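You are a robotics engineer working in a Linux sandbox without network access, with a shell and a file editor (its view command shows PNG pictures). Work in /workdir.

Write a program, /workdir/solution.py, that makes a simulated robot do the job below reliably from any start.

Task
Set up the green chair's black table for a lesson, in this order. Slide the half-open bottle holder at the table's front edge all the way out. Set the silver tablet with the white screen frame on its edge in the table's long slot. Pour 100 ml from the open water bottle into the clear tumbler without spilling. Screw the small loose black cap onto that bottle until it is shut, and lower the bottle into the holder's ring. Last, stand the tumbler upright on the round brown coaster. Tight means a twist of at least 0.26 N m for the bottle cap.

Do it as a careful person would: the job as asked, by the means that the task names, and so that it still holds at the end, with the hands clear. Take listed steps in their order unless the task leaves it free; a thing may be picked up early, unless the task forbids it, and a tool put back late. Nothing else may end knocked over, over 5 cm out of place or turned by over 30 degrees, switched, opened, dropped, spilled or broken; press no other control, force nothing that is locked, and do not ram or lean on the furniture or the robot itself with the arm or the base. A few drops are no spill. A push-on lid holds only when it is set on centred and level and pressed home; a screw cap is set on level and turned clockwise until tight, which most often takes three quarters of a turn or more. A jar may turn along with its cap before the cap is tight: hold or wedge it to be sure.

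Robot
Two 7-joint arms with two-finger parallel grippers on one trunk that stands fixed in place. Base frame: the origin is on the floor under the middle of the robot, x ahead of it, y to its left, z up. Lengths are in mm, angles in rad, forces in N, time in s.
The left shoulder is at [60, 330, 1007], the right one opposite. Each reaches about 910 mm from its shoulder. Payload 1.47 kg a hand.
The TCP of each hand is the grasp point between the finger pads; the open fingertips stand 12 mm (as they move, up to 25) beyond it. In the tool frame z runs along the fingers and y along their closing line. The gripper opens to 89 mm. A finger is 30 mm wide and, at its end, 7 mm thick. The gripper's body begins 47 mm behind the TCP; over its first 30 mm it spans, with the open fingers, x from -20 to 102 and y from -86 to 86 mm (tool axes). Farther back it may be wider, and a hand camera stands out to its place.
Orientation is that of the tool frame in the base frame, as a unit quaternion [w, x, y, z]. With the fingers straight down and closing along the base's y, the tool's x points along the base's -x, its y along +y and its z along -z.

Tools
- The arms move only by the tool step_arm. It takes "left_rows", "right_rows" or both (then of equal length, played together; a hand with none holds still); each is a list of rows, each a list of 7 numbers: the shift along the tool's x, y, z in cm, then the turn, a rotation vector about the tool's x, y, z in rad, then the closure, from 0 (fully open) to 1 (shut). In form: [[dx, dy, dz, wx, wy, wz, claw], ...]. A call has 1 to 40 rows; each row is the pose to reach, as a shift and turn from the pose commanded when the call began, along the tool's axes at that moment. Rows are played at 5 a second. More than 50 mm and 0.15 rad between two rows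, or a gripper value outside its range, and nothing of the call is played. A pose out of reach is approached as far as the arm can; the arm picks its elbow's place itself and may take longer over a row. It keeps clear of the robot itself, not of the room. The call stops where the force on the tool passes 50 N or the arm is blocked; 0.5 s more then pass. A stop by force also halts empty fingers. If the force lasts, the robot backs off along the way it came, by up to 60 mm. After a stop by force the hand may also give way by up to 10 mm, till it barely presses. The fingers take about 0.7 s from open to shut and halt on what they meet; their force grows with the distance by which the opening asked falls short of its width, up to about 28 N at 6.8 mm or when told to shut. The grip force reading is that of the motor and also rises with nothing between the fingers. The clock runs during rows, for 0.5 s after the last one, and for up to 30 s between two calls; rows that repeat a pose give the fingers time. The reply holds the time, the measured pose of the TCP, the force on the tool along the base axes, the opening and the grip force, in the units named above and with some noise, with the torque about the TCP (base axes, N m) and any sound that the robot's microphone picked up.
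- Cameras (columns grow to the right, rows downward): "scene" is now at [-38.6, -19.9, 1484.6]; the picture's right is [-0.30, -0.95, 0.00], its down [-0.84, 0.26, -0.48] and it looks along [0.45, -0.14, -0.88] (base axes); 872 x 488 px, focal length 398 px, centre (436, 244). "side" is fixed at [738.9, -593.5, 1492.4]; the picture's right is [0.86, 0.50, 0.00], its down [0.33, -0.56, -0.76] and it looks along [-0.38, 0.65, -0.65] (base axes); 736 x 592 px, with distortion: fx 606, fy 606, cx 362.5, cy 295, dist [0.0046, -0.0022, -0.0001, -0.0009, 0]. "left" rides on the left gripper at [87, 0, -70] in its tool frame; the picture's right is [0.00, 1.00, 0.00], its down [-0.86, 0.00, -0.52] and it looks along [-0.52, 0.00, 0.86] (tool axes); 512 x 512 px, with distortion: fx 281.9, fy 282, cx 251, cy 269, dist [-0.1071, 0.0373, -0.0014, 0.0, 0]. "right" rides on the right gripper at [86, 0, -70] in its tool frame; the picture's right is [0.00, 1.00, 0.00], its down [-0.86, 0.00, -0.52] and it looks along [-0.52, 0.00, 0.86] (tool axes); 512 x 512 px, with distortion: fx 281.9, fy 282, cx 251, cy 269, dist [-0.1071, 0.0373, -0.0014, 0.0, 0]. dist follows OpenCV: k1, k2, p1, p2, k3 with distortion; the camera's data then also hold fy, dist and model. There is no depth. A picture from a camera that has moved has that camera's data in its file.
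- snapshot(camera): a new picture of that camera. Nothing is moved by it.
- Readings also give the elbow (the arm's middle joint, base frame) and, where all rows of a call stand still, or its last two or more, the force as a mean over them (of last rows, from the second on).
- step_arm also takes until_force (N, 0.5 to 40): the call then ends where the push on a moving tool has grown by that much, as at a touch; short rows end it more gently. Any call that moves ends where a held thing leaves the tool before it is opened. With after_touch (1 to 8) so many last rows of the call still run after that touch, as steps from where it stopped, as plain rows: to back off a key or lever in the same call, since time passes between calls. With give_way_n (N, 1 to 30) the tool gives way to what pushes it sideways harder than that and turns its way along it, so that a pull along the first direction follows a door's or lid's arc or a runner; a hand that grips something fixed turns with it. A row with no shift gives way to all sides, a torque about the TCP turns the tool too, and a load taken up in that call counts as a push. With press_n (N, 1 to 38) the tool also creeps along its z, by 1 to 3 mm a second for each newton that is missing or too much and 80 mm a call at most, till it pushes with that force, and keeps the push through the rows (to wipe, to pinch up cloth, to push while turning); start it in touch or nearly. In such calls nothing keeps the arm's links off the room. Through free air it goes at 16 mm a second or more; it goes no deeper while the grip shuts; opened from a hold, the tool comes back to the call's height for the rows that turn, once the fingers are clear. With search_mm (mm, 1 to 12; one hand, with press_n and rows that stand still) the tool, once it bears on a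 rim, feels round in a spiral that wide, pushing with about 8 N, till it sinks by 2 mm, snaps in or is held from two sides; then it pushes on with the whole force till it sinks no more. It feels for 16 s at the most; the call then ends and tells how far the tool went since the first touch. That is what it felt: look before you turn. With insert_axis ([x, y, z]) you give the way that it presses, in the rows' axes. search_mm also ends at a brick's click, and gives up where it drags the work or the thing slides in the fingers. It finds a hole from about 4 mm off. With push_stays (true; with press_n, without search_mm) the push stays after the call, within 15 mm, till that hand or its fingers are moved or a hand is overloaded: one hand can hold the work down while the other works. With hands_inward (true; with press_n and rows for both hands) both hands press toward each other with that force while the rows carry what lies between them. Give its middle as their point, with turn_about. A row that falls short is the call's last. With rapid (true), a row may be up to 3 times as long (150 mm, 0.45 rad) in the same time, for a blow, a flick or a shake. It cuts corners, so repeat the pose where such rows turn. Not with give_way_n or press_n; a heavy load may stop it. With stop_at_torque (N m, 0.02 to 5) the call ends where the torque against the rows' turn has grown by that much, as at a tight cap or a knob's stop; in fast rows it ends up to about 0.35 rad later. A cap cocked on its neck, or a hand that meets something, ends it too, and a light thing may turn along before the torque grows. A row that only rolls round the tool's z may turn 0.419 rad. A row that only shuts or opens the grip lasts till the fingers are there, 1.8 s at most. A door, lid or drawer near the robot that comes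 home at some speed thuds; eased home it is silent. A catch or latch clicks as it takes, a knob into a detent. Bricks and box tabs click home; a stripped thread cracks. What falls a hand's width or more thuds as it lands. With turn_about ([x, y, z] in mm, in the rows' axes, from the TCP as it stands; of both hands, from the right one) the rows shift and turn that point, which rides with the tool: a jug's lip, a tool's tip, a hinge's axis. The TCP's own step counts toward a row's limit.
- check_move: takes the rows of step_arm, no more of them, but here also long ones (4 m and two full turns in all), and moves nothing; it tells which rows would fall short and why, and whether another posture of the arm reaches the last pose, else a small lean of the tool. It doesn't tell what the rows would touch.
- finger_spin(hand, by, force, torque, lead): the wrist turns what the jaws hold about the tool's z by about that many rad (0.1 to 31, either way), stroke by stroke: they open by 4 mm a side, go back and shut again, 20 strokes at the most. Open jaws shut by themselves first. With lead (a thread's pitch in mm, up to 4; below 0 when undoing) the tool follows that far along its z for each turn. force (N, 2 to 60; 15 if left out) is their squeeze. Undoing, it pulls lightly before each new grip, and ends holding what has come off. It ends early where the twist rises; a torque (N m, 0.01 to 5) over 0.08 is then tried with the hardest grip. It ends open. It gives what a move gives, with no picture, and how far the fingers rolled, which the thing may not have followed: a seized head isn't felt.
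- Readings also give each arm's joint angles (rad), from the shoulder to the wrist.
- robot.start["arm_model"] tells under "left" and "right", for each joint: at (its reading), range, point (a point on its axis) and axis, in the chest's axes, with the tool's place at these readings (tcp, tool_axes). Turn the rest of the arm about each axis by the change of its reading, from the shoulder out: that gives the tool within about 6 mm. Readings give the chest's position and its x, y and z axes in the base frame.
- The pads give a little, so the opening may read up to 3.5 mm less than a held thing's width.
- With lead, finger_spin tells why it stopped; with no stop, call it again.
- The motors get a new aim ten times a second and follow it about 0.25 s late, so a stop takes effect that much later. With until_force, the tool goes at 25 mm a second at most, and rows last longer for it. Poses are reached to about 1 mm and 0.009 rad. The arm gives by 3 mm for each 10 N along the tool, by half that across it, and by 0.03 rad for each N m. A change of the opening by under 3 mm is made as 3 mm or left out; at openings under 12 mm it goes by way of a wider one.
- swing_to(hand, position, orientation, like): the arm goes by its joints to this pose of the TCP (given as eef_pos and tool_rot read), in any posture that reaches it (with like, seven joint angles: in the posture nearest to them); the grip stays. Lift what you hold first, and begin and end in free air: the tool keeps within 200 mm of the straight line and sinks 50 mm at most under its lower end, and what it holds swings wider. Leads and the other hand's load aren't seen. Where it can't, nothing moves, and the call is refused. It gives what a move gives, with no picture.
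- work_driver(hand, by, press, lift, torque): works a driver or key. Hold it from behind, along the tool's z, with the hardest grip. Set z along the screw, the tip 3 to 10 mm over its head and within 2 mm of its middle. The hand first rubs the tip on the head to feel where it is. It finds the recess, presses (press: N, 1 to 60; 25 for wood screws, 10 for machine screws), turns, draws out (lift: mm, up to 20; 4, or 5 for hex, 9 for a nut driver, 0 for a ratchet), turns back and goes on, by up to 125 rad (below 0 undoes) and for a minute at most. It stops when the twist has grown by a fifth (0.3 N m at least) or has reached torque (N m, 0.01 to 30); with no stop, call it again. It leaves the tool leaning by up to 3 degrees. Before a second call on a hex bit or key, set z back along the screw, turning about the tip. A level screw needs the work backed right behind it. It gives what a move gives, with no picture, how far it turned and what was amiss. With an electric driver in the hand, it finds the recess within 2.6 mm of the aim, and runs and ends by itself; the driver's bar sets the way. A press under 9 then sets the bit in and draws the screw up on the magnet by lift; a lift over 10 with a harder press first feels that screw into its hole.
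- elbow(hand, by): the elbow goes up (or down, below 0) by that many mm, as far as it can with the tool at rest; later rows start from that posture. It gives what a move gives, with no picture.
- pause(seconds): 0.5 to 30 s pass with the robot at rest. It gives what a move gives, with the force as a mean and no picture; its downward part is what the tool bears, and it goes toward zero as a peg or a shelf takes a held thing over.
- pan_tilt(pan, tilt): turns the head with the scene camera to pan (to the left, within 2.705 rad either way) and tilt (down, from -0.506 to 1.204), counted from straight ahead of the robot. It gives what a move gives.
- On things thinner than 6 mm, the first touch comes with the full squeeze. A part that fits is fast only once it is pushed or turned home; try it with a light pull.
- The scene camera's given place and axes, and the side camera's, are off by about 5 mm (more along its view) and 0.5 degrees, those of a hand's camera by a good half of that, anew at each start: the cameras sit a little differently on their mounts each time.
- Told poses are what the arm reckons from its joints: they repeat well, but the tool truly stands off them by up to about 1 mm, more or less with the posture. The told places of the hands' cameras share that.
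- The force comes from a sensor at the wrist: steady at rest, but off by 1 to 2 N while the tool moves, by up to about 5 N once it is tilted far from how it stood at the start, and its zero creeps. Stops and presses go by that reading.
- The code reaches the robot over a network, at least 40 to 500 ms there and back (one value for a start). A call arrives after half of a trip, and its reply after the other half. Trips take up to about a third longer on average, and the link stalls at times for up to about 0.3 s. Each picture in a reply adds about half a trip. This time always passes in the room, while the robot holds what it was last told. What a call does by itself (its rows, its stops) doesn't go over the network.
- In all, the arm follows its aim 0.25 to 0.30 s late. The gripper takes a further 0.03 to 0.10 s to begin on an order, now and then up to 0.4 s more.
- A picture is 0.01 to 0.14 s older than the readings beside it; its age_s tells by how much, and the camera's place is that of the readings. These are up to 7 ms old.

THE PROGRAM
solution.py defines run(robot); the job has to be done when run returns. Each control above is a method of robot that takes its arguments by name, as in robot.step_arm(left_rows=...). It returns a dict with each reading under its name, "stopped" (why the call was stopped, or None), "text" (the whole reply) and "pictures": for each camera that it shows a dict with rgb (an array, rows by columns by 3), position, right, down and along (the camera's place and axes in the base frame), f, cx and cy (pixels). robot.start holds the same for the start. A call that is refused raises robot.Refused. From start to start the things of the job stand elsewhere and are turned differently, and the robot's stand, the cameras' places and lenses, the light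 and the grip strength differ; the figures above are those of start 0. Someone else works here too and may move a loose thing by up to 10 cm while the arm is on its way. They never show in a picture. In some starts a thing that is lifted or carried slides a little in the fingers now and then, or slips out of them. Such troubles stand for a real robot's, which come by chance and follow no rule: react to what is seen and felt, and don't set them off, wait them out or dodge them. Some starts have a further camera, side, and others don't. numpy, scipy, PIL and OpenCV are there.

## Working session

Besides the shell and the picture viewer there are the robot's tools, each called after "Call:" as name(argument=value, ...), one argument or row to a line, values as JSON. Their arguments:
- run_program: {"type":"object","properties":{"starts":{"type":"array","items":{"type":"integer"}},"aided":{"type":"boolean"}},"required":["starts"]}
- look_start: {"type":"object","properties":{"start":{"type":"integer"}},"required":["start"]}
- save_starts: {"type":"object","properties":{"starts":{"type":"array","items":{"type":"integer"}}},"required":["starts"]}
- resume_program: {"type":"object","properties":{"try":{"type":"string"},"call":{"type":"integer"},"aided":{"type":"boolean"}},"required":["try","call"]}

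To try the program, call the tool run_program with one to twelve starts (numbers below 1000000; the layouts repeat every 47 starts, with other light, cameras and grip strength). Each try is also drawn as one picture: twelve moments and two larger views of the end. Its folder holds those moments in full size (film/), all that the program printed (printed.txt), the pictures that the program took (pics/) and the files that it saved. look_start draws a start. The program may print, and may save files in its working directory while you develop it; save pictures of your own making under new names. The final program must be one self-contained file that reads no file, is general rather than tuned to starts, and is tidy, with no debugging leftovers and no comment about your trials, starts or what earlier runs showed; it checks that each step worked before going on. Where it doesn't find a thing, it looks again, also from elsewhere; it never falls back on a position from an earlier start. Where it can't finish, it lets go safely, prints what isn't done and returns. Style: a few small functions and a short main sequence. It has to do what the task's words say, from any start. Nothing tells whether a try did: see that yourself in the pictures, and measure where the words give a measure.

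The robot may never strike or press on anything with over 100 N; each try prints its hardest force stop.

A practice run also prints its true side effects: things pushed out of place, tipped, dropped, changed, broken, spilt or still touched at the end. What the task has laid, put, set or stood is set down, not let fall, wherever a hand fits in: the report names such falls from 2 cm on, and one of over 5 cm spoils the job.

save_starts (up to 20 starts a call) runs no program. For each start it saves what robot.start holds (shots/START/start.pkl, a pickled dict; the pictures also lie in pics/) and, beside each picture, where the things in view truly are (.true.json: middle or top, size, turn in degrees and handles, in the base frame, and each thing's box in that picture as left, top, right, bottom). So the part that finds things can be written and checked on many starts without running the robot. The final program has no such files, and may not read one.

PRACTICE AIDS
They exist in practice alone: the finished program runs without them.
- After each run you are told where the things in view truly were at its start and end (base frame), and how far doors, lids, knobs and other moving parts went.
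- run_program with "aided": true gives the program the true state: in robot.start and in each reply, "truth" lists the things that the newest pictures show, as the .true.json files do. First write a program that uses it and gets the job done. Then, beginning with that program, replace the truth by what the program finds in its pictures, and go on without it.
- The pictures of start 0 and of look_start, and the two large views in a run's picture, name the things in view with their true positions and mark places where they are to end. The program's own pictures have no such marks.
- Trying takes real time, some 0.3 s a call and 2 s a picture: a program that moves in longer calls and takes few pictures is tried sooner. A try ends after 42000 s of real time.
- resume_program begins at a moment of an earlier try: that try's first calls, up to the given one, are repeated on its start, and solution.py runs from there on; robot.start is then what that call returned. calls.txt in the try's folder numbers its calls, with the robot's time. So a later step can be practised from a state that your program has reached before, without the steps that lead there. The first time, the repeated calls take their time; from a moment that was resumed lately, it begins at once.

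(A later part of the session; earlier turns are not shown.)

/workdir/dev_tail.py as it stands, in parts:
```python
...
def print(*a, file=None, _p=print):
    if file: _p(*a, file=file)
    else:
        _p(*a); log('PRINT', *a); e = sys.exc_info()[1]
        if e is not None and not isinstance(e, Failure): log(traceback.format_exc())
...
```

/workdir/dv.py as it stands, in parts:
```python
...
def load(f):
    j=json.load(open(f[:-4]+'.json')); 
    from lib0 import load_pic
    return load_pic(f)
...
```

Call:
run_program(
  starts=[117,119,201,202,204,112,156,107],
  aided=true,
)

```text
start 117: the program ran to its end; ended at 521 s after 301 calls; force stops 0; side effects: none; picture: runs/037_start117/film.png
truly, at the start (base frame, mm): green chair bottle holder middle [401.0, 164.0, 759.0], slid to 60.0 (shut 0.0, open 102.0); tablet middle [551.0, -170.0, 776.0], turned -180.0 degrees; green chair tablet slot top [415.0, -85.0, 757.0], turned -89.0 degrees; water bottle middle [625.0, 6.0, 857.0], turned -121.0 degrees; tumbler middle [725.0, 193.0, 816.0], turned -31.0 degrees; green chair bottle holder ring top [376.0, 163.0, 710.0], turned -89.0 degrees; coaster middle [668.0, -118.0, 773.0], turned -107.0 degrees; bottle cap middle [570.0, 150.0, 777.0], turned -90.0 degrees; green chair holder stirrup middle [394.0, 164.0, 724.0], turned to -37.1 degrees (shut -90.0, open 0.0); green chair table middle [598.0, -21.0, 761.0], turned to -0.0 degrees (shut 0.0, open 268.0)
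truly, at the end (base frame, mm): green chair bottle holder middle [359.0, 161.0, 759.0], slid to 102.0 (shut 0.0, open 102.0); tablet middle [420.0, -131.0, 826.0], turned -9.0 degrees; green chair tablet slot top [415.0, -87.0, 757.0], turned -88.0 degrees; water bottle middle [332.0, 162.0, 797.0], turned 19.0 degrees; tumbler middle [668.0, -141.0, 822.0], turned -33.0 degrees; green chair bottle holder ring top [334.0, 161.0, 710.0], turned -88.0 degrees; coaster middle [667.0, -143.0, 773.0], turned -86.0 degrees; bottle cap middle [332.0, 162.0, 880.0], turned -137.0 degrees
truly, parts that move: green chair bottle holder slides from 0 (shut) to 102 (open) mm: 60 at the start, 60 to 102 on the way, 102 at the end; green chair holder stirrup turns from -90 (shut) to 0 (open) degrees: -37.1 at the start, -37.1 to 0 on the way, -0 at the end; green chair table turns from 0 (shut) to 268 (open) degrees: -0 at the start, -0 to -0 on the way, -0 at the end; green chair table bracket turns from 0 (shut) to -100 (open) degrees: 0 at the start, 0 to 0.1 on the way, 0.1 at the end; silver tablet power button slides from 0 (shut) to 0 (open) mm: -0 at the start, -0 to -0 on the way, -0 at the end; silver tablet volume down button slides from 0 (shut) to 0 (open) mm: -0 at the start, -0 to -0 on the way, -0 at the end; green chair swing arm turns from 0 (shut) to -75 (open) degrees: 0.1 at the start, 0.1 to 0.1 on the way, 0.1 at the end
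The tumbler holds about 108 ml.

start 119: the program ran to its end; ended at 546 s after 317 calls; force stops 0; side effects: none; picture: runs/037_start119/film.png
truly, at the start (base frame, mm): green chair bottle holder middle [351.0, 164.0, 759.0], slid to 60.0 (shut 0.0, open 102.0); tablet middle [500.0, -170.0, 775.0], turned -179.0 degrees; green chair tablet slot top [364.0, -85.0, 757.0], turned -89.0 degrees; water bottle middle [524.0, 39.0, 857.0], turned -71.0 degrees; tumbler middle [643.0, -7.0, 816.0], turned 173.0 degrees; green chair bottle holder ring top [326.0, 164.0, 710.0], turned -89.0 degrees; coaster middle [648.0, -221.0, 773.0], turned -131.0 degrees; bottle cap middle [520.0, 150.0, 777.0], turned -90.0 degrees; green chair table middle [548.0, -21.0, 761.0], turned to -0.0 degrees (shut 0.0, open 268.0); green chair holder stirrup middle [344.0, 164.0, 724.0], turned to -37.1 degrees (shut -90.0, open 0.0)
truly, at the end (base frame, mm): green chair bottle holder middle [309.0, 161.0, 759.0], slid to 102.0 (shut 0.0, open 102.0); tablet middle [369.0, -131.0, 826.0], turned -8.0 degrees; green chair tablet slot top [365.0, -86.0, 757.0], turned -88.0 degrees; water bottle middle [286.0, 163.0, 798.0], turned 67.0 degrees; tumbler middle [647.0, -219.0, 822.0], turned 177.0 degrees; green chair bottle holder ring top [284.0, 161.0, 710.0], turned -88.0 degrees; coaster middle [650.0, -222.0, 773.0], turned -131.0 degrees; bottle cap middle [284.0, 163.0, 880.0], turned -104.0 degrees
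truly, parts that move: green chair bottle holder slides from 0 (shut) to 102 (open) mm: 60 at the start, 60 to 102 on the way, 102 at the end; green chair table turns from 0 (shut) to 268 (open) degrees: -0 at the start, -0 to -0 on the way, -0 at the end; green chair holder stirrup turns from -90 (shut) to 0 (open) degrees: -37.1 at the start, -37.1 to 0 on the way, -0 at the end; silver tablet power button slides from 0 (shut) to 0 (open) mm: -0 at the start, -0 to -0 on the way, -0 at the end; green chair table bracket turns from 0 (shut) to -100 (open) degrees: 0.1 at the start, 0.1 to 0.1 on the way, 0.1 at the end
Could not pour the water: the right hand finds no room.
The tumbler holds about 99 ml.

start 201: the program ran to its end; ended at 652 s after 318 calls; force stops 0; side effects: none; picture: runs/037_start201/film.png
truly, at the start (base frame, mm): green chair bottle holder middle [301.0, 164.0, 759.0], slid to 60.0 (shut 0.0, open 102.0); tablet middle [450.0, -170.0, 775.0], turned -179.0 degrees; green chair tablet slot top [314.0, -85.0, 757.0], turned -89.0 degrees; water bottle middle [480.0, 49.0, 857.0], turned -122.0 degrees; tumbler middle [588.0, -5.0, 816.0], turned 176.0 degrees; green chair bottle holder ring top [276.0, 164.0, 710.0], turned -89.0 degrees; coaster middle [631.0, -219.0, 773.0], turned 4.0 degrees; bottle cap middle [470.0, 150.0, 777.0], turned -90.0 degrees; green chair table middle [498.0, -21.0, 761.0], turned to -0.0 degrees (shut 0.0, open 268.0); green chair holder stirrup middle [294.0, 164.0, 724.0], turned to -37.1 degrees (shut -90.0, open 0.0)
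truly, at the end (base frame, mm): green chair bottle holder middle [259.0, 164.0, 759.0], slid to 102.0 (shut 0.0, open 102.0); tablet middle [317.0, -129.0, 826.0], turned -8.0 degrees; green chair tablet slot top [315.0, -84.0, 757.0], turned -89.0 degrees; water bottle middle [234.0, 164.0, 797.0], turned 12.0 degrees; tumbler middle [632.0, -217.0, 822.0], turned -176.0 degrees; coaster middle [631.0, -220.0, 773.0], turned 4.0 degrees; bottle cap middle [233.0, 164.0, 880.0], turned -117.0 degrees
truly, parts that move: green chair bottle holder slides from 0 (shut) to 102 (open) mm: 60 at the start, 60 to 102 on the way, 102 at the end; green chair table turns from 0 (shut) to 268 (open) degrees: -0 at the start, -0 to -0 on the way, -0 at the end; green chair holder stirrup turns from -90 (shut) to 0 (open) degrees: -37.1 at the start, -37.1 to 0 on the way, -0 at the end; green chair table bracket turns from 0 (shut) to -100 (open) degrees: 0 at the start, 0 to 0 on the way, 0 at the end; silver tablet power button slides from 0 (shut) to 0 (open) mm: -0 at the start, -0 to -0 on the way, -0 at the end; green chair swing arm turns from 0 (shut) to -75 (open) degrees: -0 at the start, -0 to -0 on the way, -0 at the end
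Could not pour the water: the right hand finds no room.
The tumbler holds about 99 ml.

start 202: the program ran to its end; ended at 328 s after 211 calls; force stops 0; side effects: none; picture: runs/037_start202/film.png
truly, at the start (base frame, mm): green chair bottle holder middle [351.0, 164.0, 759.0], slid to 60.0 (shut 0.0, open 102.0); tablet middle [502.0, -170.0, 775.0], turned -180.0 degrees; green chair tablet slot top [365.0, -85.0, 757.0], turned -89.0 degrees; water bottle middle [529.0, 5.0, 857.0], turned -90.0 degrees; tumbler middle [645.0, 168.0, 816.0], turned -107.0 degrees; green chair bottle holder ring top [326.0, 164.0, 710.0], turned -89.0 degrees; coaster middle [644.0, -35.0, 773.0], turned -26.0 degrees; bottle cap middle [520.0, 150.0, 777.0], turned -90.0 degrees; green chair holder stirrup middle [344.0, 164.0, 724.0], turned to -37.1 degrees (shut -90.0, open 0.0); green chair table middle [548.0, -21.0, 761.0], turned to -0.0 degrees (shut 0.0, open 268.0)
truly, at the end (base frame, mm): green chair bottle holder middle [309.0, 162.0, 759.0], slid to 102.0 (shut 0.0, open 102.0); tablet middle [368.0, -131.0, 826.0], turned -14.0 degrees; green chair tablet slot top [365.0, -86.0, 757.0], turned -88.0 degrees; water bottle middle [543.0, 90.0, 860.0], turned -118.0 degrees; tumbler middle [645.0, 167.0, 816.0], turned -107.0 degrees; green chair bottle holder ring top [284.0, 161.0, 710.0], turned -88.0 degrees; coaster middle [645.0, -36.0, 773.0], turned -26.0 degrees
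truly, parts that move: green chair bottle holder slides from 0 (shut) to 102 (open) mm: 60 at the start, 60 to 102 on the way, 102 at the end; green chair holder stirrup turns from -90 (shut) to 0 (open) degrees: -37.1 at the start, -37.1 to 0 on the way, -0 at the end; green chair table turns from 0 (shut) to 268 (open) degrees: -0 at the start, -0 to -0 on the way, -0 at the end; green chair table bracket turns from 0 (shut) to -100 (open) degrees: 0 at the start, 0 to 0.1 on the way, 0.1 at the end; silver tablet power button slides from 0 (shut) to 0 (open) mm: -0 at the start, -0 to -0 on the way, -0 at the end
Could not pour the water: the bottle has slid down.
Could not pour the water: the bottle is no longer where it was.
Could not pour the water: the bottle is no longer where it was.
Could not pour the water: the bottle is no longer where it was.
Not done pour the water

start 204: the program ran to its end; ended at 547 s after 274 calls; force stops 0; side effects: none; picture: runs/037_start204/film.png
truly, at the start (base frame, mm): green chair bottle holder middle [301.0, 214.0, 759.0], slid to 60.0 (shut 0.0, open 102.0); tablet middle [449.0, -119.0, 776.0], turned -179.0 degrees; green chair tablet slot top [315.0, -35.0, 757.0], turned -89.0 degrees; water bottle middle [485.0, 66.0, 857.0], turned -165.0 degrees; tumbler middle [582.0, 69.0, 816.0], turned 0.0 degrees; green chair bottle holder ring top [276.0, 213.0, 710.0], turned -89.0 degrees; coaster middle [560.0, -108.0, 773.0], turned -39.0 degrees; bottle cap middle [470.0, 200.0, 777.0], turned -90.0 degrees; green chair table middle [498.0, 29.0, 761.0], turned to -0.0 degrees (shut 0.0, open 268.0); green chair holder stirrup middle [294.0, 214.0, 724.0], turned to -37.1 degrees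 (shut -90.0, open 0.0)
truly, at the end (base frame, mm): green chair bottle holder middle [259.0, 213.0, 759.0], slid to 101.9 (shut 0.0, open 102.0); tablet middle [317.0, -81.0, 826.0], turned -8.0 degrees; green chair tablet slot top [315.0, -35.0, 757.0], turned -89.0 degrees; water bottle middle [237.0, 214.0, 798.0], turned -49.0 degrees; tumbler middle [561.0, -144.0, 822.0], turned 0.0 degrees; coaster middle [562.0, -145.0, 773.0], turned -27.0 degrees; bottle cap middle [236.0, 214.0, 880.0], turned -179.0 degrees
truly, parts that move: green chair bottle holder slides from 0 (shut) to 102 (open) mm: 60 at the start, 60 to 102 on the way, 101.9 at the end; green chair table turns from 0 (shut) to 268 (open) degrees: -0 at the start, -0 to -0 on the way, -0 at the end; green chair holder stirrup turns from -90 (shut) to 0 (open) degrees: -37.1 at the start, -37.1 to 0 on the way, -0 at the end; green chair table bracket turns from 0 (shut) to -100 (open) degrees: 0 at the start, 0 to 0.1 on the way, 0.1 at the end; silver tablet power button slides from 0 (shut) to 0 (open) mm: -0 at the start, -0 to -0 on the way, -0 at the end; green chair swing arm turns from 0 (shut) to -75 (open) degrees: 0 at the start, 0 to 0 on the way, -0 at the end; silver tablet volume down button slides from 0 (shut) to 0 (open) mm: -0 at the start, -0 to -0 on the way, -0 at the end
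The tumbler holds about 99 ml.

start 112: the program ran to its end; ended at 355 s after 190 calls; force stops 0; side effects: none; picture: runs/037_start112/film.png
truly, at the start (base frame, mm): green chair bottle holder middle [351.0, 214.0, 759.0], slid to 60.0 (shut 0.0, open 102.0); tablet middle [501.0, -120.0, 776.0], turned -180.0 degrees; green chair tablet slot top [364.0, -35.0, 757.0], turned -89.0 degrees; water bottle middle [515.0, 110.0, 857.0], turned -103.0 degrees; tumbler middle [623.0, 227.0, 816.0], turned -167.0 degrees; green chair bottle holder ring top [326.0, 214.0, 710.0], turned -89.0 degrees; coaster middle [599.0, -50.0, 773.0], turned 5.0 degrees; bottle cap middle [520.0, 200.0, 777.0], turned -90.0 degrees; green chair holder stirrup middle [344.0, 214.0, 724.0], turned to -37.1 degrees (shut -90.0, open 0.0)
truly, at the end (base frame, mm): green chair bottle holder middle [309.0, 212.0, 759.0], slid to 102.0 (shut 0.0, open 102.0); tablet middle [369.0, -80.0, 826.0], turned -14.0 degrees; green chair tablet slot top [365.0, -36.0, 757.0], turned -88.0 degrees; water bottle middle [549.0, 154.0, 860.0], turned -113.0 degrees; tumbler middle [623.0, 226.0, 816.0], turned -167.0 degrees; green chair bottle holder ring top [284.0, 211.0, 710.0], turned -88.0 degrees; coaster middle [592.0, -80.0, 773.0], turned 24.0 degrees
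truly, parts that move: green chair bottle holder slides from 0 (shut) to 102 (open) mm: 60 at the start, 60 to 102 on the way, 102 at the end; green chair holder stirrup turns from -90 (shut) to 0 (open) degrees: -37.1 at the start, -37.1 to 0 on the way, -0 at the end; green chair table turns from 0 (shut) to 268 (open) degrees: -0 at the start, -0 to -0 on the way, -0 at the end; green chair table bracket turns from 0 (shut) to -100 (open) degrees: 0 at the start, 0 to 0 on the way, 0 at the end; silver tablet power button slides from 0 (shut) to 0 (open) mm: -0 at the start, -0 to -0 on the way, -0 at the end
Could not pour the water: the bottle has slid down.
Could not pour the water: the bottle is no longer where it was.
Could not pour the water: the bottle is no longer where it was.
Could not pour the water: the bottle is no longer where it was.
Not done pour the water

start 156: the program ran to its end; ended at 641 s after 317 calls; force stops 0; side effects: none; picture: runs/037_start156/film.png
truly, at the start (base frame, mm): green chair bottle holder middle [351.0, 164.0, 759.0], slid to 60.0 (shut 0.0, open 102.0); tablet middle [500.0, -170.0, 775.0], turned -179.0 degrees; green chair tablet slot top [364.0, -85.0, 757.0], turned -89.0 degrees; water bottle middle [564.0, 14.0, 857.0], turned 178.0 degrees; tumbler middle [439.0, 63.0, 816.0], turned -111.0 degrees; green chair bottle holder ring top [326.0, 164.0, 710.0], turned -89.0 degrees; coaster middle [637.0, -242.0, 773.0], turned 79.0 degrees; bottle cap middle [520.0, 150.0, 777.0], turned -90.0 degrees; green chair holder stirrup middle [344.0, 164.0, 724.0], turned to -37.1 degrees (shut -90.0, open 0.0)
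truly, at the end (base frame, mm): green chair bottle holder middle [309.0, 162.0, 759.0], slid to 102.0 (shut 0.0, open 102.0); tablet middle [369.0, -130.0, 826.0], turned -8.0 degrees; green chair tablet slot top [365.0, -86.0, 757.0], turned -88.0 degrees; water bottle middle [287.0, 161.0, 797.0], turned -59.0 degrees; tumbler middle [636.0, -241.0, 822.0], turned -111.0 degrees; coaster middle [639.0, -242.0, 773.0], turned 79.0 degrees; bottle cap middle [287.0, 161.0, 880.0], turned 103.0 degrees
truly, parts that move: green chair bottle holder slides from 0 (shut) to 102 (open) mm: 60 at the start, 60 to 102 on the way, 102 at the end; green chair holder stirrup turns from -90 (shut) to 0 (open) degrees: -37.1 at the start, -37.1 to 0 on the way, -0 at the end; green chair table turns from 0 (shut) to 268 (open) degrees: -0 at the start, -0 to -0 on the way, -0 at the end; green chair table bracket turns from 0 (shut) to -100 (open) degrees: 0 at the start, 0 to 0.1 on the way, 0.1 at the end; silver tablet power button slides from 0 (shut) to 0 (open) mm: -0 at the start, -0 to -0 on the way, -0 at the end; silver tablet volume down button slides from 0 (shut) to 0 (open) mm: -0 at the start, -0 to -0 on the way, -0 at the end; silver tablet volume up button slides from 0 (shut) to 0 (open) mm: -0 at the start, -0 to -0 on the way, -0 at the end; green chair swing arm turns from 0 (shut) to -75 (open) degrees: 0.1 at the start, 0.1 to 0.1 on the way, 0.1 at the end
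The tumbler holds about 101 ml.

start 107: the program ran to its end; ended at 641 s after 315 calls; force stops 0; side effects: none; picture: runs/037_start107/film.png
truly, at the start (base frame, mm): green chair bottle holder middle [301.0, 164.0, 759.0], slid to 60.0 (shut 0.0, open 102.0); tablet middle [450.0, -170.0, 775.0], turned -179.0 degrees; green chair tablet slot top [314.0, -85.0, 757.0], turned -89.0 degrees; water bottle middle [480.0, 49.0, 857.0], turned -122.0 degrees; tumbler middle [588.0, -5.0, 816.0], turned 176.0 degrees; green chair bottle holder ring top [276.0, 164.0, 710.0], turned -89.0 degrees; coaster middle [631.0, -219.0, 773.0], turned 4.0 degrees; green chair table middle [498.0, -21.0, 761.0], turned to -0.0 degrees (shut 0.0, open 268.0); bottle cap middle [470.0, 150.0, 777.0], turned -90.0 degrees
truly, at the end (base frame, mm): green chair bottle holder middle [259.0, 162.0, 759.0], slid to 102.0 (shut 0.0, open 102.0); tablet middle [316.0, -132.0, 826.0], turned -8.0 degrees; green chair tablet slot top [315.0, -86.0, 757.0], turned -88.0 degrees; water bottle middle [234.0, 160.0, 797.0], turned 16.0 degrees; tumbler middle [634.0, -220.0, 822.0], turned 178.0 degrees; coaster middle [632.0, -219.0, 773.0], turned 4.0 degrees; bottle cap middle [234.0, 160.0, 880.0], turned -107.0 degrees
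truly, parts that move: green chair bottle holder slides from 0 (shut) to 102 (open) mm: 60 at the start, 60 to 102 on the way, 102 at the end; green chair table turns from 0 (shut) to 268 (open) degrees: -0 at the start, -0 to -0 on the way, -0 at the end; green chair table bracket turns from 0 (shut) to -100 (open) degrees: 0 at the start, 0 to 0.1 on the way, 0.1 at the end; green chair holder stirrup turns from -90 (shut) to 0 (open) degrees: -37.1 at the start, -37.1 to 0 on the way, -0 at the end; silver tablet power button slides from 0 (shut) to 0 (open) mm: -0 at the start, -0 to -0 on the way, -0 at the end; green chair swing arm turns from 0 (shut) to -75 (open) degrees: -0 at the start, -0 to -0 on the way, 0 at the end
Could not pour the water: the right hand finds no room.
The tumbler holds about 100 ml.
```

```bash
cd /workdir; for s in 202 112; do echo == $s; sed -n '/step 3/,$p' runs/037_start$s/log.txt | cut -c1-210 | sed 's/ q\[[^]]*\]//' | head -75; done
```

```text
== 202
== step 3 pour the water at call 114
#115 174s travel/swing l [552.2, 240.9, 1080.0] F [0.2, 0.8, -0.1] w 88.8   
  see table ls span 30 score 0.65/0.25 ok [364.1 -85.6   1.6] err [-0.9  0.4]
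  see tumbler l span 12 score 0.70/0.37 ok [646.2 168.7   0. ] err [1.2 1.7]
#118 177s travel/swing l [491.4, 78.2, 1080.8] F [0.2, 0.6, -0.2] w 88.8   
  see table ls span 30 score 0.66/0.25 ok [364.9 -85.3   1.6] err [-0.1  0.7]
  see bottle l span 12 score 0.69/0.25 ok [529.9   6.9   0. ] err [-0.1  1.9]
  choose lift_bottle option 0/10 gap 33 (0.1s)
#121 179s travel/swing r [532.5, -86.6, 1060.0] F [1.2, -2.0, -0.1] w 88.8   
#122 180s lift_bottle/grip r [532.5, -86.8, 1060.0] F [1.2, -2.1, 0.0] w 78.8   
  see bottle l span 12 score 0.71/0.25 ok [529.8   6.8   0. ] err [-0.2  1.8]
#124 184s approach/move r [533.0, -88.0, 842.9] F [1.1, -2.0, -0.2] w 78.8   
  see bottle l span 12 score 0.63/0.25 ok [529.5   7.1   0. ] err [-0.5  2.1]
#126 186s approach/move r [530.3, -37.2, 836.5] F [0.9, -2.0, -0.4] w 78.8   
  see bottle l span 12 score 0.55/0.25 ok [529.7   7.    0. ] err [-0.3  2. ]
#128 188s approach/move r [529.9, 7.2, 829.8] F [1.0, -2.2, -0.1] w 78.8   
#129 190s take/grip r [530.1, 7.0, 829.9] F [1.5, -1.8, -0.1] w 62.8   
  TRUE #130 water bottle moved [ 0.  0. 30.] to [530.   5. 887.]
#130 192s lift/move r [529.8, 6.5, 859.6] F [1.0, -1.7, -3.5] w 62.8   
  TRUE #131 water bottle moved [  0.   0. -16.] to [530.   5. 871.]
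#131 193s check_aloft/feel r [530.0, 6.8, 843.8] F [1.3, -2.0, -2.9] w 62.8 {'until_force': 2.5}  
  TRUE #132 water bottle moved [ 0.  0. 15.] to [530.   5. 886.]
#132 194s check_aloft/move r [529.9, 6.8, 858.9] F [1.2, -1.7, -3.1] w 62.8   
#133 196s travel/swing l [551.3, 240.6, 1080.0] F [0.7, 0.3, 0.7] w 88.8   
  see table ls span 30 score 0.58/0.25 ok [364.2 -85.6   1.6] err [-0.8  0.4]
  see tumbler l span 12 score 0.70/0.37 ok [646.2 168.4   0. ] err [1.2 1.4]
#136 201s travel/swing l [329.8, 479.2, 1099.8] F [0.0, 0.3, 0.2] w 88.8   
  choose plan_pour option 4/15 gap 19 (0.1s)
#137 202s carry/bear r [529.9, 6.7, 859.3] F [1.2, -2.2, -3.4] w 62.8 {'until_force': 3}  
#138 202s carry/bear r [529.8, 6.9, 863.9] F [1.1, -2.3, -3.2] w 62.8 {'until_force': 3}  
#139 203s carry/bear r [529.9, 6.9, 863.9] F [0.9, -1.8, -3.1] w 62.8 {'until_force': 3}  
  TRUE #140 water bottle moved [11. 71.  0.] to [541.  76. 891.]
#140 207s carry/bear r [541.0, 77.4, 864.4] F [0.9, -2.1, -3.4] w 62.8 {'until_force': 3}  
  TRUE #141 water bottle moved [ 7. 52.  0.] to [548. 128. 891.]
#141 210s carry/bear r [549.1, 129.8, 863.8] F [0.6, -1.9, -3.7] w 62.8 {'until_force': 3}  
  choose watch_tumbler option 0/10 gap 61 (0.0s)
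#142 213s travel/swing l [622.0, 285.3, 1060.3] F [0.0, 1.2, -0.7] w 88.8   
#143 216s watch_tumbler/move l [622.2, 286.8, 847.6] F [0.2, 0.9, -0.3] w 88.8   
  TRUE #144 water bottle moved [  0.   0. -19.] to [549. 128. 872.]
#144 218s check_aloft/feel r [549.7, 130.2, 845.4] F [0.7, -1.6, -2.2] w 62.8 {'until_force': 2.5}  stopped in row 6 (right hand): 
PRINT Could not pour the water: the bottle has slid down.
#145 221s withdraw/move l [621.7, 286.0, 1060.4] F [0.4, 0.6, -0.7] w 88.8   
#146 224s travel/swing l [329.5, 480.5, 1100.2] F [-0.1, -0.2, 0.3] w 88.8   
#147 225s put_back/feel r [549.9, 130.5, 845.1] F [0.7, -1.8, 0.1] w 62.8 {'until_force': 2.5}  stopped in row 4 (right hand): 
  TRUE #148 water bottle moved [  8. -12.  -5.] to [557. 117. 867.]
#148 226s release/grip r [549.9, 130.2, 844.8] F [1.5, -1.8, -1.5] w 88.8   
  TRUE #149 water bottle moved [-14. -27.  -7.] to [543.  90. 860.]
#149 228s withdraw/move r [525.3, 75.2, 853.6] F [0.5, -1.8, -0.4] w 88.8   
#150 230s withdraw/move r [525.6, 75.5, 1060.1] F [0.7, -1.8, -0.7] w 88.8   
#151 234s travel/swing r [329.5, -479.8, 1100.3] F [0.5, -0.3, 0.2] w 88.8   
#152 238s travel/swing l [552.6, 241.0, 1079.4] F [0.2, 0.0, 0.1] w 88.8   
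  see table ls span 30 score 0.66/0.25 ok [364.2 -85.4   1.6] err [-0.8  0.6]
  see tumbler l span 12 score 0.69/0.37 ok [646.2 168.4   0. ] err [1.2 1.4]
#155 240s travel/swing l [527.5, 189.8, 1079.3] F [0.0, 0.4, -0.1] w 88.8   
  see table ls span 30 score 0.76/0.25 ok [364.6 -85.    1.6] err [-0.4  1. ]
  see bottle l span 12 score 0.15/0.25 NO [549.5 130.5   0. ] err  true [543.0, 90.0, 860.0]
#158 246s travel/swing l [470.4, 68.4, 1079.6] F [0.4, 0.3, 0.3] w 88.8   
#160 249s travel/swing l [473.7, 49.8, 1080.1] F [0.2, 0.2, 0.0] w 88.8   
#162 251s travel/swing l [514.3, 121.7, 1080.0] F [0.1, 0.4, 0.3] w 88.8   
#164 253s travel/swing l [507.9, 149.6, 1080.0] F [0.2, 0.3, -0.1] w 88.8   
  see bottle llll span 330 score 0.48/0.40 ok [545.9  65.    0. ] err [  2.9 -25. ] true [543.0, 90.0, 860.0]
#166 255s travel/swing l [517.5, 127.3, 1080.2] F [-0.1, 0.3, -0.2] w 88.8   
  see table ls span 30 score 0.70/0.25 ok [364.7 -85.1   1.6] err [-0.3  0.9]
  see bottle l span 12 score 0.41/0.25 ok [546.3  63.9   0. ] err [  3.3 -26.1] true [543.0, 90.0, 860.0]
  choose lift_bottle option 0/10 gap 23 (0.1s)
#169 258s travel/swing r [548.9, -29.2, 1060.0] F [1.3, -1.9, -0.1] w 88.8   
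#170 260s lift_bottle/grip r [548.8, -29.3, 1060.2] F [1.2, -1.8, 0.1] w 78.8   
  see bottle l span 12 score 0.40/0.25 ok [546.3  64.    0. ] err [  3.3 -26. ] true [543.0, 90.0, 860.0]
#172 262s approach/move r [549.9, -30.8, 842.9] F [1.1, -2.0, -0.3] w 78.8   
  see bottle l span 12 score 0.39/0.25 ok [546.3  64.    0. ] err [  3.3 -26. ] true [543.0, 90.0, 860.0]
#174 265s approach/move r [548.0, 19.5, 836.5] F [1.3, -1.9, -0.3] w 78.8   
  see bottle l span 12 score 0.28/0.34 NO [546.3  64.    0. ] err  true [543.0, 90.0, 860.0]
PRINT Could not pour the water: the bottle is no longer where it was.
#176 269s travel/swing l [330.3, 480.3, 1100.3] F [0.1, 0.0, 0.2] w 88.8   
#177 271s withdraw/move r [548.7, -30.4, 842.6] F [1.4, -1.4, 0.1] w 78.8   
== 112
== step 3 pour the water at call 94
#95 173s travel/swing l [558.3, 290.3, 1080.4] F [0.3, 0.1, 0.1] w 88.9   
  see table ls span 30 score 0.70/0.25 ok [364.4 -33.8   1.4] err [-0.6  2.2]
  see tumbler l span 12 score 0.57/0.25 ok [625.3 227.1   0. ] err [2.3 1.1]
#98 177s travel/swing l [494.4, 170.9, 1079.5] F [0.1, 0.0, -0.2] w 88.9   
  see table ls span 30 score 0.66/0.25 ok [364.6 -33.7   1.4] err [-0.4  2.3]
  see bottle l span 12 score 0.60/0.25 ok [515.8 110.5   0. ] err [0.8 1.5]
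  choose lift_bottle option 0/10 gap 19 (0.2s)
#101 181s travel/swing r [518.2, 16.6, 1060.2] F [1.6, -0.3, 1.5] w 88.9   
#102 182s lift_bottle/grip r [518.1, 16.8, 1059.9] F [1.7, -0.3, 1.5] w 78.8   
  see bottle l span 12 score 0.62/0.25 ok [515.8 110.5   0. ] err [0.8 1.5]
#104 186s approach/move r [518.6, 15.9, 843.3] F [1.6, -0.4, 1.4] w 78.8   
  see bottle l span 12 score 0.59/0.25 ok [515.8 110.5   0. ] err [0.8 1.5]
#106 188s approach/move r [516.8, 66.5, 835.9] F [1.8, -0.2, 1.3] w 78.8   
  see bottle l span 12 score 0.45/0.25 ok [515.8 110.4   0. ] err [0.8 1.4]
#108 191s approach/move r [515.9, 110.0, 829.9] F [1.6, -0.3, 1.3] w 78.8   
#109 193s take/grip r [516.1, 110.0, 830.0] F [1.7, -0.5, 1.4] w 64.0   
  TRUE #110 water bottle moved [-1.  1. 30.] to [515. 111. 887.]
#110 195s lift/move r [515.2, 110.6, 859.7] F [1.6, -0.3, -1.8] w 64.0   
  TRUE #111 water bottle moved [  0.   0. -16.] to [515. 111. 871.]
#111 197s check_aloft/feel r [515.3, 110.7, 843.7] F [1.6, -0.3, -1.7] w 64.0 {'until_force': 2.5}  
  TRUE #112 water bottle moved [ 0.  0. 15.] to [515. 111. 886.]
#112 198s check_aloft/move r [515.0, 110.8, 859.6] F [1.7, -0.3, -2.0] w 64.0   
#113 201s travel/swing l [558.6, 289.3, 1079.8] F [0.7, 0.4, -0.4] w 88.9   
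  see table ls span 30 score 0.61/0.25 ok [364.6 -33.8   1.4] err [-0.4  2.2]
  see tumbler l span 12 score 0.61/0.25 ok [625.3 227.4   0. ] err [2.3 1.4]
#116 207s travel/swing l [330.6, 479.2, 1099.9] F [0.0, 0.2, -0.1] w 88.9   
  choose plan_pour option 8/15 gap 14 (0.1s)
#117 208s carry/bear r [515.2, 110.7, 859.5] F [1.8, -0.2, -2.0] w 64.0 {'until_force': 3}  
#118 209s carry/bear r [515.2, 110.7, 864.1] F [1.6, -0.1, -2.0] w 64.0 {'until_force': 3}  
#119 210s carry/bear r [515.3, 110.7, 863.8] F [1.7, 0.0, -1.8] w 64.0 {'until_force': 3}  
  TRUE #120 water bottle moved [22. 62.  0.] to [537. 173. 891.]
#120 214s carry/bear r [537.2, 173.0, 864.3] F [1.6, -0.3, -1.8] w 64.0 {'until_force': 3}  
  choose watch_tumbler option 0/10 gap 68 (0.0s)
#121 217s travel/swing l [602.0, 344.6, 1060.2] F [1.4, -1.4, 0.4] w 88.9   
#122 220s watch_tumbler/move l [600.9, 345.1, 847.3] F [1.3, -1.5, 0.3] w 88.9   
  TRUE #123 water bottle moved [  0.   0. -19.] to [537. 173. 872.]
#123 222s check_aloft/feel r [536.9, 173.2, 845.5] F [1.6, 0.0, -0.4] w 64.0 {'until_force': 2.5}  stopped in row 6 (right hand): 
PRINT Could not pour the water: the bottle has slid down.
#124 225s withdraw/move l [601.0, 344.6, 1061.0] F [1.4, -1.2, -0.2] w 88.9   
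#125 228s travel/swing l [329.9, 479.7, 1099.9] F [-0.2, 0.4, -0.1] w 88.9   
#126 229s put_back/feel r [537.0, 173.5, 845.2] F [1.9, 0.0, 1.8] w 64.0 {'until_force': 2.5}  stopped in row 3 (right hand): 
  TRUE #127 water bottle moved [ 13. -11.  -8.] to [550. 163. 864.]
  TRUE #127 bottle cap moved [-4.  8.  1.] to [516. 207. 778.]
#127 231s release/grip r [537.2, 173.4, 845.1] F [2.6, 0.0, 0.6] w 88.9   
  TRUE #128 water bottle moved [-1. -9. -4.] to [549. 154. 860.]
#128 233s withdraw/move r [543.2, 113.2, 854.1] F [1.6, 0.1, 1.1] w 88.4   
#129 235s withdraw/move r [543.0, 113.8, 1059.8] F [1.5, -0.3, 1.3] w 88.4   
#130 239s travel/swing r [329.2, -479.9, 1100.2] F [-0.9, 0.3, -0.3] w 88.4   
#131 243s travel/swing l [559.1, 290.8, 1080.0] F [0.4, 0.3, 0.2] w 88.9   
  see table ls span 30 score 0.70/0.25 ok [364.5 -33.7   1.4] err [-0.5  2.3]
  see tumbler l span 12 score 0.61/0.25 ok [625.3 227.3   0. ] err [2.3 1.3]
#134 246s travel/swing l [515.3, 233.5, 1079.9] F [0.2, 0.4, 0.0] w 88.9   
  see table ls span 30 score 0.68/0.25 ok [364.6 -33.9   1.4] err [-0.4  2.1]
  see bottle l span 12 score 0.14/0.25 NO [536.7 173.9   0. ] err  true [549.0, 154.0, 860.0]
#137 253s travel/swing l [471.3, 119.0, 1080.1] F [0.1, 0.0, -0.4] w 88.9   
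#139 257s travel/swing l [494.5, 83.5, 1079.5] F [0.1, 0.5, -0.4] w 88.9   
#141 260s travel/swing l [529.9, 159.3, 1080.2] F [0.2, 0.2, -0.2] w 88.9   
#143 263s travel/swing l [508.7, 199.3, 1079.7] F [0.5, -0.4, -0.1] w 88.9   
  see bottle llll span 330 score 0.45/0.40 ok [564.3 131.5   0. ] err [ 15.3 -22.5] true [549.0, 154.0, 860.0]
#145 265s travel/swing l [540.4, 190.8, 1079.7] F [0.4, -0.2, -0.2] w 88.9   
  see table ls span 30 score 0.67/0.25 ok [364.5 -33.6   1.4] err [-0.5  2.4]
  see bottle l span 12 score 0.37/0.25 ok [564.5 133.1   0. ] err [ 15.5 -20.9] true [549.0, 154.0, 860.0]
  choose lift_bottle option 1/10 gap 20 (0.2s)
#148 270s travel/swing r [550.5, 40.5, 1059.8] F [1.3, -0.2, 0.9] w 88.4   
#149 272s lift_bottle/grip r [550.4, 40.3, 1059.9] F [1.3, -0.1, 0.9] w 78.5   
  see bottle l span 12 score 0.39/0.25 ok [564.7 132.8   0. ] err [ 15.7 -21.2] true [549.0, 154.0, 860.0]
#151 276s approach/move r [550.2, 38.4, 843.5] F [1.4, -0.3, 1.0] w 78.5   
  see bottle l span 12 score 0.37/0.25 ok [564.5 133.2   0. ] err [ 15.5 -20.8] true [549.0, 154.0, 860.0]
#153 278s approach/move r [557.5, 90.0, 836.0] F [1.4, -0.4, 0.9] w 78.5   
  see bottle l span 12 score 0.29/0.35 NO [564.5 133.2   0. ] err  true [549.0, 154.0, 860.0]
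PRINT Could not pour the water: the bottle is no longer where it was.
#155 283s travel/swing l [329.7, 479.8, 1099.6] F [-0.2, 0.2, -0.2] w 88.9   
#156 285s withdraw/move r [551.2, 39.5, 843.8] F [1.4, -0.1, 1.0] w 78.5   
#157 288s withdraw/move r [551.7, 41.0, 1060.3] F [1.4, -0.3, 0.8] w 78.5   
```

```bash
cd /workdir; for s in 117 119 201 204 156 107; do echo == $s; grep '  water' runs/037_start$s/log.txt; grep -E 'finger_spin|tighten_cap' runs/037_start$s/log.txt | sed 's/ q\[[^]]*\]//' | cut -c1-330 | head -1; done
```

```text
== 117
  water None at 80.4 steps 17@8 -3 #175 bounds 0 0 free 18.072590106982823
  water 55.6 at 82.4 steps 19@8 -9 #177 bounds -10 85 free 55.56731735403046
  water 53.2 at 82.4 steps 19@9 -9 #179 bounds -10 85 free 53.17585328303873
  water 80.9 at 84.4 steps 18@8 -10 #181 bounds 43 103 free 80.93390130404276
  water 80.9 at 84.4 steps 19@8 -11 #183 bounds 43 103 free 80.93390130404276
  water 96.5 at 86.4 steps 19@8 -11 #185 bounds 71 107 free 96.45792379198025
  water 96.5 at 86.4 steps 20@8 -11 #187 bounds 71 107 free 96.45792379198025
  water 107.7 at 87.0 steps 18@8 -10 #189 bounds 86 113 free 107.72806475589826
  water 107.7 at 87.0 steps 19@8 -10 #191 bounds 86 113 free 107.72806475589826
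#234 403s tighten_cap/spin l [534.2, -49.5, 959.8] F [-0.2, -0.7, 0.1] w 46.7 {'by': 14} ['fingers rolled: 8.884', 'strokes: 5'] the twist at the wrist rose to the torque asked for
== 119
  water None at 80.4 steps 13@6 -3 #191 bounds 0 0 free 38.723244815849164
  water 66.7 at 82.4 steps 10@6 -7 #193 bounds -10 85 free 66.71926590818367
  water 65.1 at 82.4 steps 10@6 -6 #195 bounds -10 85 free 65.05014234554562
  water 87.8 at 84.4 steps 11@6 -9 #197 bounds 55 99 free 87.76170196099477
  water 88.6 at 84.4 steps 10@6 -8 #199 bounds 55 99 free 88.61596414951816
  water 94.8 at 85.5 steps 10@6 -8 #201 bounds 79 107 free 94.79380439374032
  water 96.4 at 85.5 steps 12@6 -8 #203 bounds 79 107 free 96.42899357209171
  water 100.7 at 85.6 steps 9@6 -9 #205 bounds 86 113 free 100.65740681315216
  water 99.1 at 85.6 steps 10@6 -8 #207 bounds 86 113 free 99.11186871457755
#250 429s tighten_cap/spin l [511.7, -8.8, 960.2] F [0.0, -0.1, 0.3] w 47.6 {'by': 14} ['fingers rolled: 8.884', 'strokes: 5'] the twist at the wrist rose to the torque asked for
== 201
  water None at 80.4 steps 13@7 -3 #190 bounds 0 0 free 22.03283142280595
  water 59.6 at 82.4 steps 10@8 -6 #192 bounds -10 85 free 59.62263176548632
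  water 57.2 at 82.4 steps 9@8 -6 #194 bounds -10 85 free 57.17825699102283
  water 84.2 at 84.4 steps 9@8 -6 #196 bounds 47 105 free 84.205183496952
  water 85.0 at 84.4 steps 10@8 -6 #198 bounds 47 105 free 84.9835055370565
  water 102.3 at 86.2 steps 10@8 -6 #200 bounds 75 106 free 102.27932064196717
  water 98.9 at 86.2 steps 9@8 -7 #202 bounds 75 106 free 98.88666827905416
  water 102.3 at 86.2 steps 8@8 -6 #204 bounds 75 106 free 102.27932064196717
  water 98.9 at 86.2 steps 9@8 -7 #206 bounds 75 106 free 98.88666827905416
  water 98.9 at 86.2 steps 8@8 -6 #208 bounds 75 106 free 98.88666827905416
#251 513s tighten_cap/spin l [462.4, -11.2, 959.4] F [-0.2, -0.4, 0.0] w 47.9 {'by': 14} ['fingers rolled: 8.744', 'strokes: 5'] the twist at the wrist rose to the torque asked for
== 204
  water None at 80.4 steps 14@4 -2 #155 bounds 0 0 free None
  water 62.8 at 82.4 steps 9@4 -8 #157 bounds -10 85 free 62.849809139131786
  water 62.8 at 82.4 steps 11@4 -9 #159 bounds -10 85 free 62.790584246760346
  water 85.3 at 84.4 steps 10@4 -9 #161 bounds 53 101 free 85.33441061760279
  water 83.0 at 84.4 steps 9@4 -8 #163 bounds 53 101 free 82.9571845586764
  water 99.1 at 85.7 steps 10@4 -12 #165 bounds 73 110 free 99.14400392838647
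  water 99.1 at 85.7 steps 10@4 -11 #167 bounds 73 110 free 99.14400392838647
#209 418s tighten_cap/spin l [464.2, -0.1, 959.5] F [-0.2, 0.1, 0.5] w 47.5 {'by': 14} ['fingers rolled: 8.901', 'strokes: 5'] the twist at the wrist rose to the torque asked for
== 156
  water None at 78.4 steps 8@6 -2 #185 bounds 0 0 free 18.74228946051442
  water 30.5 at 80.4 steps 18@4 -5 #187 bounds -10 85 free 30.529245467384
  water 33.7 at 80.4 steps 15@4 -4 #189 bounds -10 85 free 33.72465937580628
  water 32.9 at 80.4 steps 17@4 -5 #191 bounds -10 85 free 32.893421978745906
  water 66.3 at 82.4 steps 16@4 -5 #193 bounds 23 83 free 66.28205782169137
  water 65.5 at 82.4 steps 15@4 -5 #195 bounds 23 83 free 65.45248101160281
  water 89.0 at 84.4 steps 15@4 -9 #197 bounds 55 109 free 88.97131481928874
  water 89.0 at 84.4 steps 15@4 -8 #199 bounds 55 109 free 88.97131481928874
  water 96.7 at 86.0 steps 15@4 -7 #201 bounds 79 107 free 96.65968511887452
  water 95.0 at 86.0 steps 15@4 -7 #203 bounds 79 107 free 95.03433935533995
  water 101.0 at 86.2 steps 15@4 -8 #205 bounds 85 113 free 100.95823867671145
  water 101.0 at 86.2 steps 15@4 -8 #207 bounds 85 113 free 100.95823867671145
#250 504s tighten_cap/spin l [510.3, -10.2, 959.4] F [0.7, 0.2, 0.1] w 47.6 {'by': 14} ['fingers rolled: 9.407', 'strokes: 5'] the twist at the wrist rose to the torque asked for
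== 107
  water None at 82.4 steps 18@5 -3 #194 bounds 0 0 free None
  water 55.8 at 84.4 steps 18@6 -6 #196 bounds -10 85 free 55.81962457016143
  water 55.0 at 84.4 steps 18@6 -7 #198 bounds -10 85 free 54.99616255601382
  water 83.5 at 86.4 steps 18@6 -7 #200 bounds 45 105 free 83.50203739321847
  water 81.7 at 86.4 steps 20@6 -8 #202 bounds 45 105 free 81.72720381273143
  water 99.7 at 88.4 steps 17@6 -7 #204 bounds 72 107 free 99.69949774958027
  water 99.6 at 88.4 steps 17@5 -6 #206 bounds 72 107 free 99.60680765015005
#248 500s tighten_cap/spin l [461.5, -10.5, 957.2] F [0.3, 0.0, -0.4] w 47.7 {'by': 14} ['fingers rolled: 8.884', 'strokes: 5'] the twist at the wrist rose to the torque asked for
```

```bash
cd /workdir; cat exp/probe2.py | head -20; python - <<'E'
import pickle,numpy as np
np.set_printoptions(suppress=True,precision=1,linewidth=200)
for s in (117,119,201,204,156,107):
    P=pickle.load(open(f'runs/037_start{s}/pics.pkl','rb'))
    calls={c['n']:c for c in P['calls']}
    print(s)
    for n,cam,T in P['pics']:
        c=calls[n]
        q=np.array(c['right_tool_rot']); from scipy.spatial.transform import Rotation as R
        A=R.from_quat(np.roll(q,-1)).as_matrix(); b=T.get('water bottle')
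        if b and abs(c['right_width']-63)<4 and A[2,0]<.5:
            if s==117 and n==174: print(b)
            rel=(np.array(b['centre'])-c['right_eef_pos'])@A
            print('  ',n,rel,round(np.degrees(np.arccos(A[2,0])),1),b.get('tilt'),c['right_width'],end=';')
    print()
E
```

```text
s=open('/workdir/exp/probe.py').read(); exec(s[:s.index("def legs(")])
def rel(k,arm):
    t=T[NM[k]]; return f"{(C(k)-arm.position)@arm.axes} z{C(k)[2]:.0f} tilt{t.get('tilt')} yaw{t.get('yaw')}"
def sync(*a):
    for k in ('bottle','tumbler','cap','coaster','tablet'): scene.places[k]=spot(C(k),0)
    scene.places['tablet'][2]=(T['tablet']['yaw']+90)%180-90
    return True
Scene.confirm=sync; Scene.locate=sync; Scene.track_table=lambda *a:None; Scene.recognise=lambda *a:True; sync()
arm=scene.left
for rep in range(5):
    try:
        take_cap(scene); arm.way_out=np.zeros(3); s='cap '+rel('cap',arm); p=arm.position
        arm.move(spot(p,994)); arm.move(spot(p,994)+[0,-100,0]);arm.move(spot(p,994)); s+=' > '+rel('cap',arm); arm.move(p+12*UP); arm.feel(-16*UP,2.5); out(s)
    except Failure as e: arm.call('pause',seconds=2); out('cap FAIL',str(e)[:110],arm.position,C('cap'),T[NM['cap']].get('tilt'))
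    arm.release(50); arm.withdraw(); sync()
    if abs(C('cap')[2]-777)>3: break
arm=scene.right
for rep in range(4):
    overhang_tablet(scene); scene.left.park(); tablet=scene.places['tablet']; along=heading(tablet[2]+90)
    inset = TABLET_LENGTH / 2 - min(21, RIGHT_EDGE - tablet_end(scene, -1)[1] - TIPS - 6)
117Traceback (most recent call last):
  File "<stdin>", line 9, in <module>
KeyError: 'right_tool_rot'
```

```bash
cd /workdir; cat > t9.py <<'E'
import pickle,numpy as np,sys,glob
from scipy.spatial.transform import Rotation as R
np.set_printoptions(suppress=True,precision=1,linewidth=200)
for d in sorted(glob.glob(f'runs/{sys.argv[1]}_*')):
    P=pickle.load(open(d+'/pics.pkl','rb'))
    calls={c['n']:c for c in P['calls']}
    print(d); last=None
    for n,cam,T in P['pics']:
        m=n
        while m>0 and 'right_tool_rot' not in calls.get(m,{}): m-=1
        if m==0: continue
        c=calls[m]
        A=R.from_quat(np.roll(c['right_tool_rot'],-1)).as_matrix(); b=T.get('water bottle')
        if b and abs(c['right_width']-63)<4 and A[2,0]<.3:
            rel=(np.array(b['centre'])-c['right_eef_pos'])@A
            up=A@np.array([np.cos(np.radians(8)),0,-np.sin(np.radians(8))])
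            print('  ',n,rel,round(np.degrees(np.arccos(up[2])),1),b.get('tilt'),end=';')
    print()
E
python t9.py 037
```

```text
runs/037_start107
   178 [22.9 -1.2 -2.7] 67.0 65;   180 [23.4 -0.3 -2.7] 69.9 68;   182 [23.8 -0.4 -3.1] 71.9 70;   184 [22.9 -0.2 -3.3] 74.3 72;   186 [23.3 -0.1 -2.9] 76.5 74;   188 [23.1 -0.5 -3.3] 78.3 76;   190 [23.7 -0.6 -3.3] 80.6 78;   192 [23.7 -0.7 -2.4] 82.3 80;   194 [23.8 -0.8 -3.2] 84.2 82;   196 [23.9 -0.8 -2.8] 81.6 79;   198 [23.9 -0.8 -2.8] 81.6 79;   200 [23.4 -0.9 -3.3] 83.4 81;   202 [23.4 -0.9 -3.3] 83.4 81;   204 [22.9 -0.9 -2.9] 84.0 82;   206 [22.9 -0.9 -2.9] 84.0 82;
runs/037_start112

runs/037_start117
   163 [26.8 -0.5 -2.9] 69.7 70;   165 [26.5 -0.  -2. ] 71.9 72;   167 [26.7 -0.9 -2.4] 74.7 74;   169 [26.5 -0.3 -2.3] 76.1 76;   171 [26.6 -0.5 -3.1] 78.4 78;   173 [26.6 -0.4 -2.6] 80.7 80;   175 [26.3 -0.6 -3. ] 82.2 82;   177 [26.7 -0.  -2.8] 79.7 79;   179 [26.7 -0.  -2.8] 79.7 79;   181 [26.8  0.  -2. ] 81.3 81;   183 [26.9  0.1 -2.1] 81.3 81;   185 [26.2 -0.8 -2.3] 81.9 82;   187 [26.2 -0.8 -2.3] 81.9 82;   189 [26.7 -0.6 -2.9] 82.3 82;   191 [26.7 -0.6 -2.9] 82.3 82;
runs/037_start119
   177 [24.5  0.1 -2.3] 67.1 67;   179 [24.1  0.3 -2.7] 69.9 70;   181 [24.8  0.1 -2.8] 72.1 72;   183 [24.4  0.3 -3.3] 74.3 75;   185 [24.3  0.5 -3. ] 76.1 76;   187 [25.4  0.4 -2.7] 78.3 79;   189 [25.   1.  -3.5] 80.7 81;   191 [25.3  0.1 -3.5] 82.2 83;   193 [25.   0.2 -3.5] 79.4 80;   195 [25.   0.2 -3.5] 79.4 80;   197 [25.3  0.4 -2.6] 80.5 81;   199 [25.3  0.4 -2.6] 80.5 81;   201 [24.4  0.6 -3.1] 80.5 81;   203 [24.4  0.6 -3.1] 80.5 81;   205 [24.3  0.4 -3.3] 80.8 81;   207 [24.3  0.4 -3.3] 80.8 81;
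runs/037_start156
   173 [26.2 -0.3 -2.5] 67.3 67;   175 [27.2  0.2 -2.3] 69.7 70;   177 [26.7  0.7 -2.6] 72.1 72;   179 [26.4 -0.3 -2.2] 74.3 74;   181 [26.4  0.1 -2.2] 76.5 77;   183 [27.3 -0.1 -2.6] 78.2 78;   185 [26.8  0.2 -2.4] 80.6 81;   187 [26.9 -0.1 -2.3] 77.3 77;   189 [26.9 -0.1 -2.3] 77.3 77;   191 [26.9 -0.1 -2.3] 77.3 77;   193 [26.7 -0.1 -2.2] 79.5 80;   195 [26.7 -0.1 -2.2] 79.5 80;   197 [26.9  0.3 -2.4] 81.1 81;   199 [26.9  0.3 -2.4] 81.1 81;   201 [26.1  0.5 -2.6] 81.1 81;   203 [26.1  0.5 -2.6] 81.1 81;   205 [26.3 -0.3 -2.5] 81.2 81;   207 [26.3 -0.3 -2.5] 81.2 81;
runs/037_start201
   176 [28.1 -1.  -4.6] 66.9 67;   178 [27.8 -0.7 -4. ] 69.8 69;   180 [27.4 -0.8 -4.5] 72.2 72;   182 [27.2 -1.4 -4.4] 74.4 74;   184 [27.6 -0.4 -4.8] 76.0 76;   186 [27.7 -0.4 -4.3] 78.6 78;   188 [28.2 -0.6 -4.1] 80.4 80;   190 [28.1 -1.  -4.9] 82.4 82;   192 [27.5 -0.6 -4.1] 79.6 79;   194 [27.5 -0.6 -4.1] 79.6 79;   196 [28.2 -0.7 -4.7] 81.1 81;   198 [28.2 -0.7 -4.8] 81.2 81;   200 [28.  -0.7 -3.9] 81.6 82;   202 [28.  -0.7 -3.9] 81.6 82;   204 [28.  -0.7 -3.9] 81.6 82;   206 [28.1 -0.6 -3.9] 81.6 82;   208 [28.  -0.7 -3.9] 81.6 82;
runs/037_start202

runs/037_start204
   141 [26.8  0.1 -4.7] 67.0 67;   143 [26.6  0.6 -4.5] 69.8 70;   145 [27.1 -0.1 -4.6] 72.4 72;   147 [26.9  0.5 -4.4] 74.1 74;   149 [27.4  0.1 -4.4] 76.6 77;   151 [26.6 -0.3 -4.6] 78.1 78;   153 [27.3 -0.2 -4.6] 80.6 81;   155 [26.4  0.2 -4.4] 82.4 82;   157 [26.6  0.  -4.3] 79.7 80;   159 [26.6  0.  -4.3] 79.7 80;   161 [26.9 -0.1 -4. ] 80.4 80;   163 [26.9 -0.1 -4. ] 80.4 80;   165 [26.5  0.1 -4.5] 81.1 81;   167 [26.5  0.1 -4.5] 81.1 81;
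```

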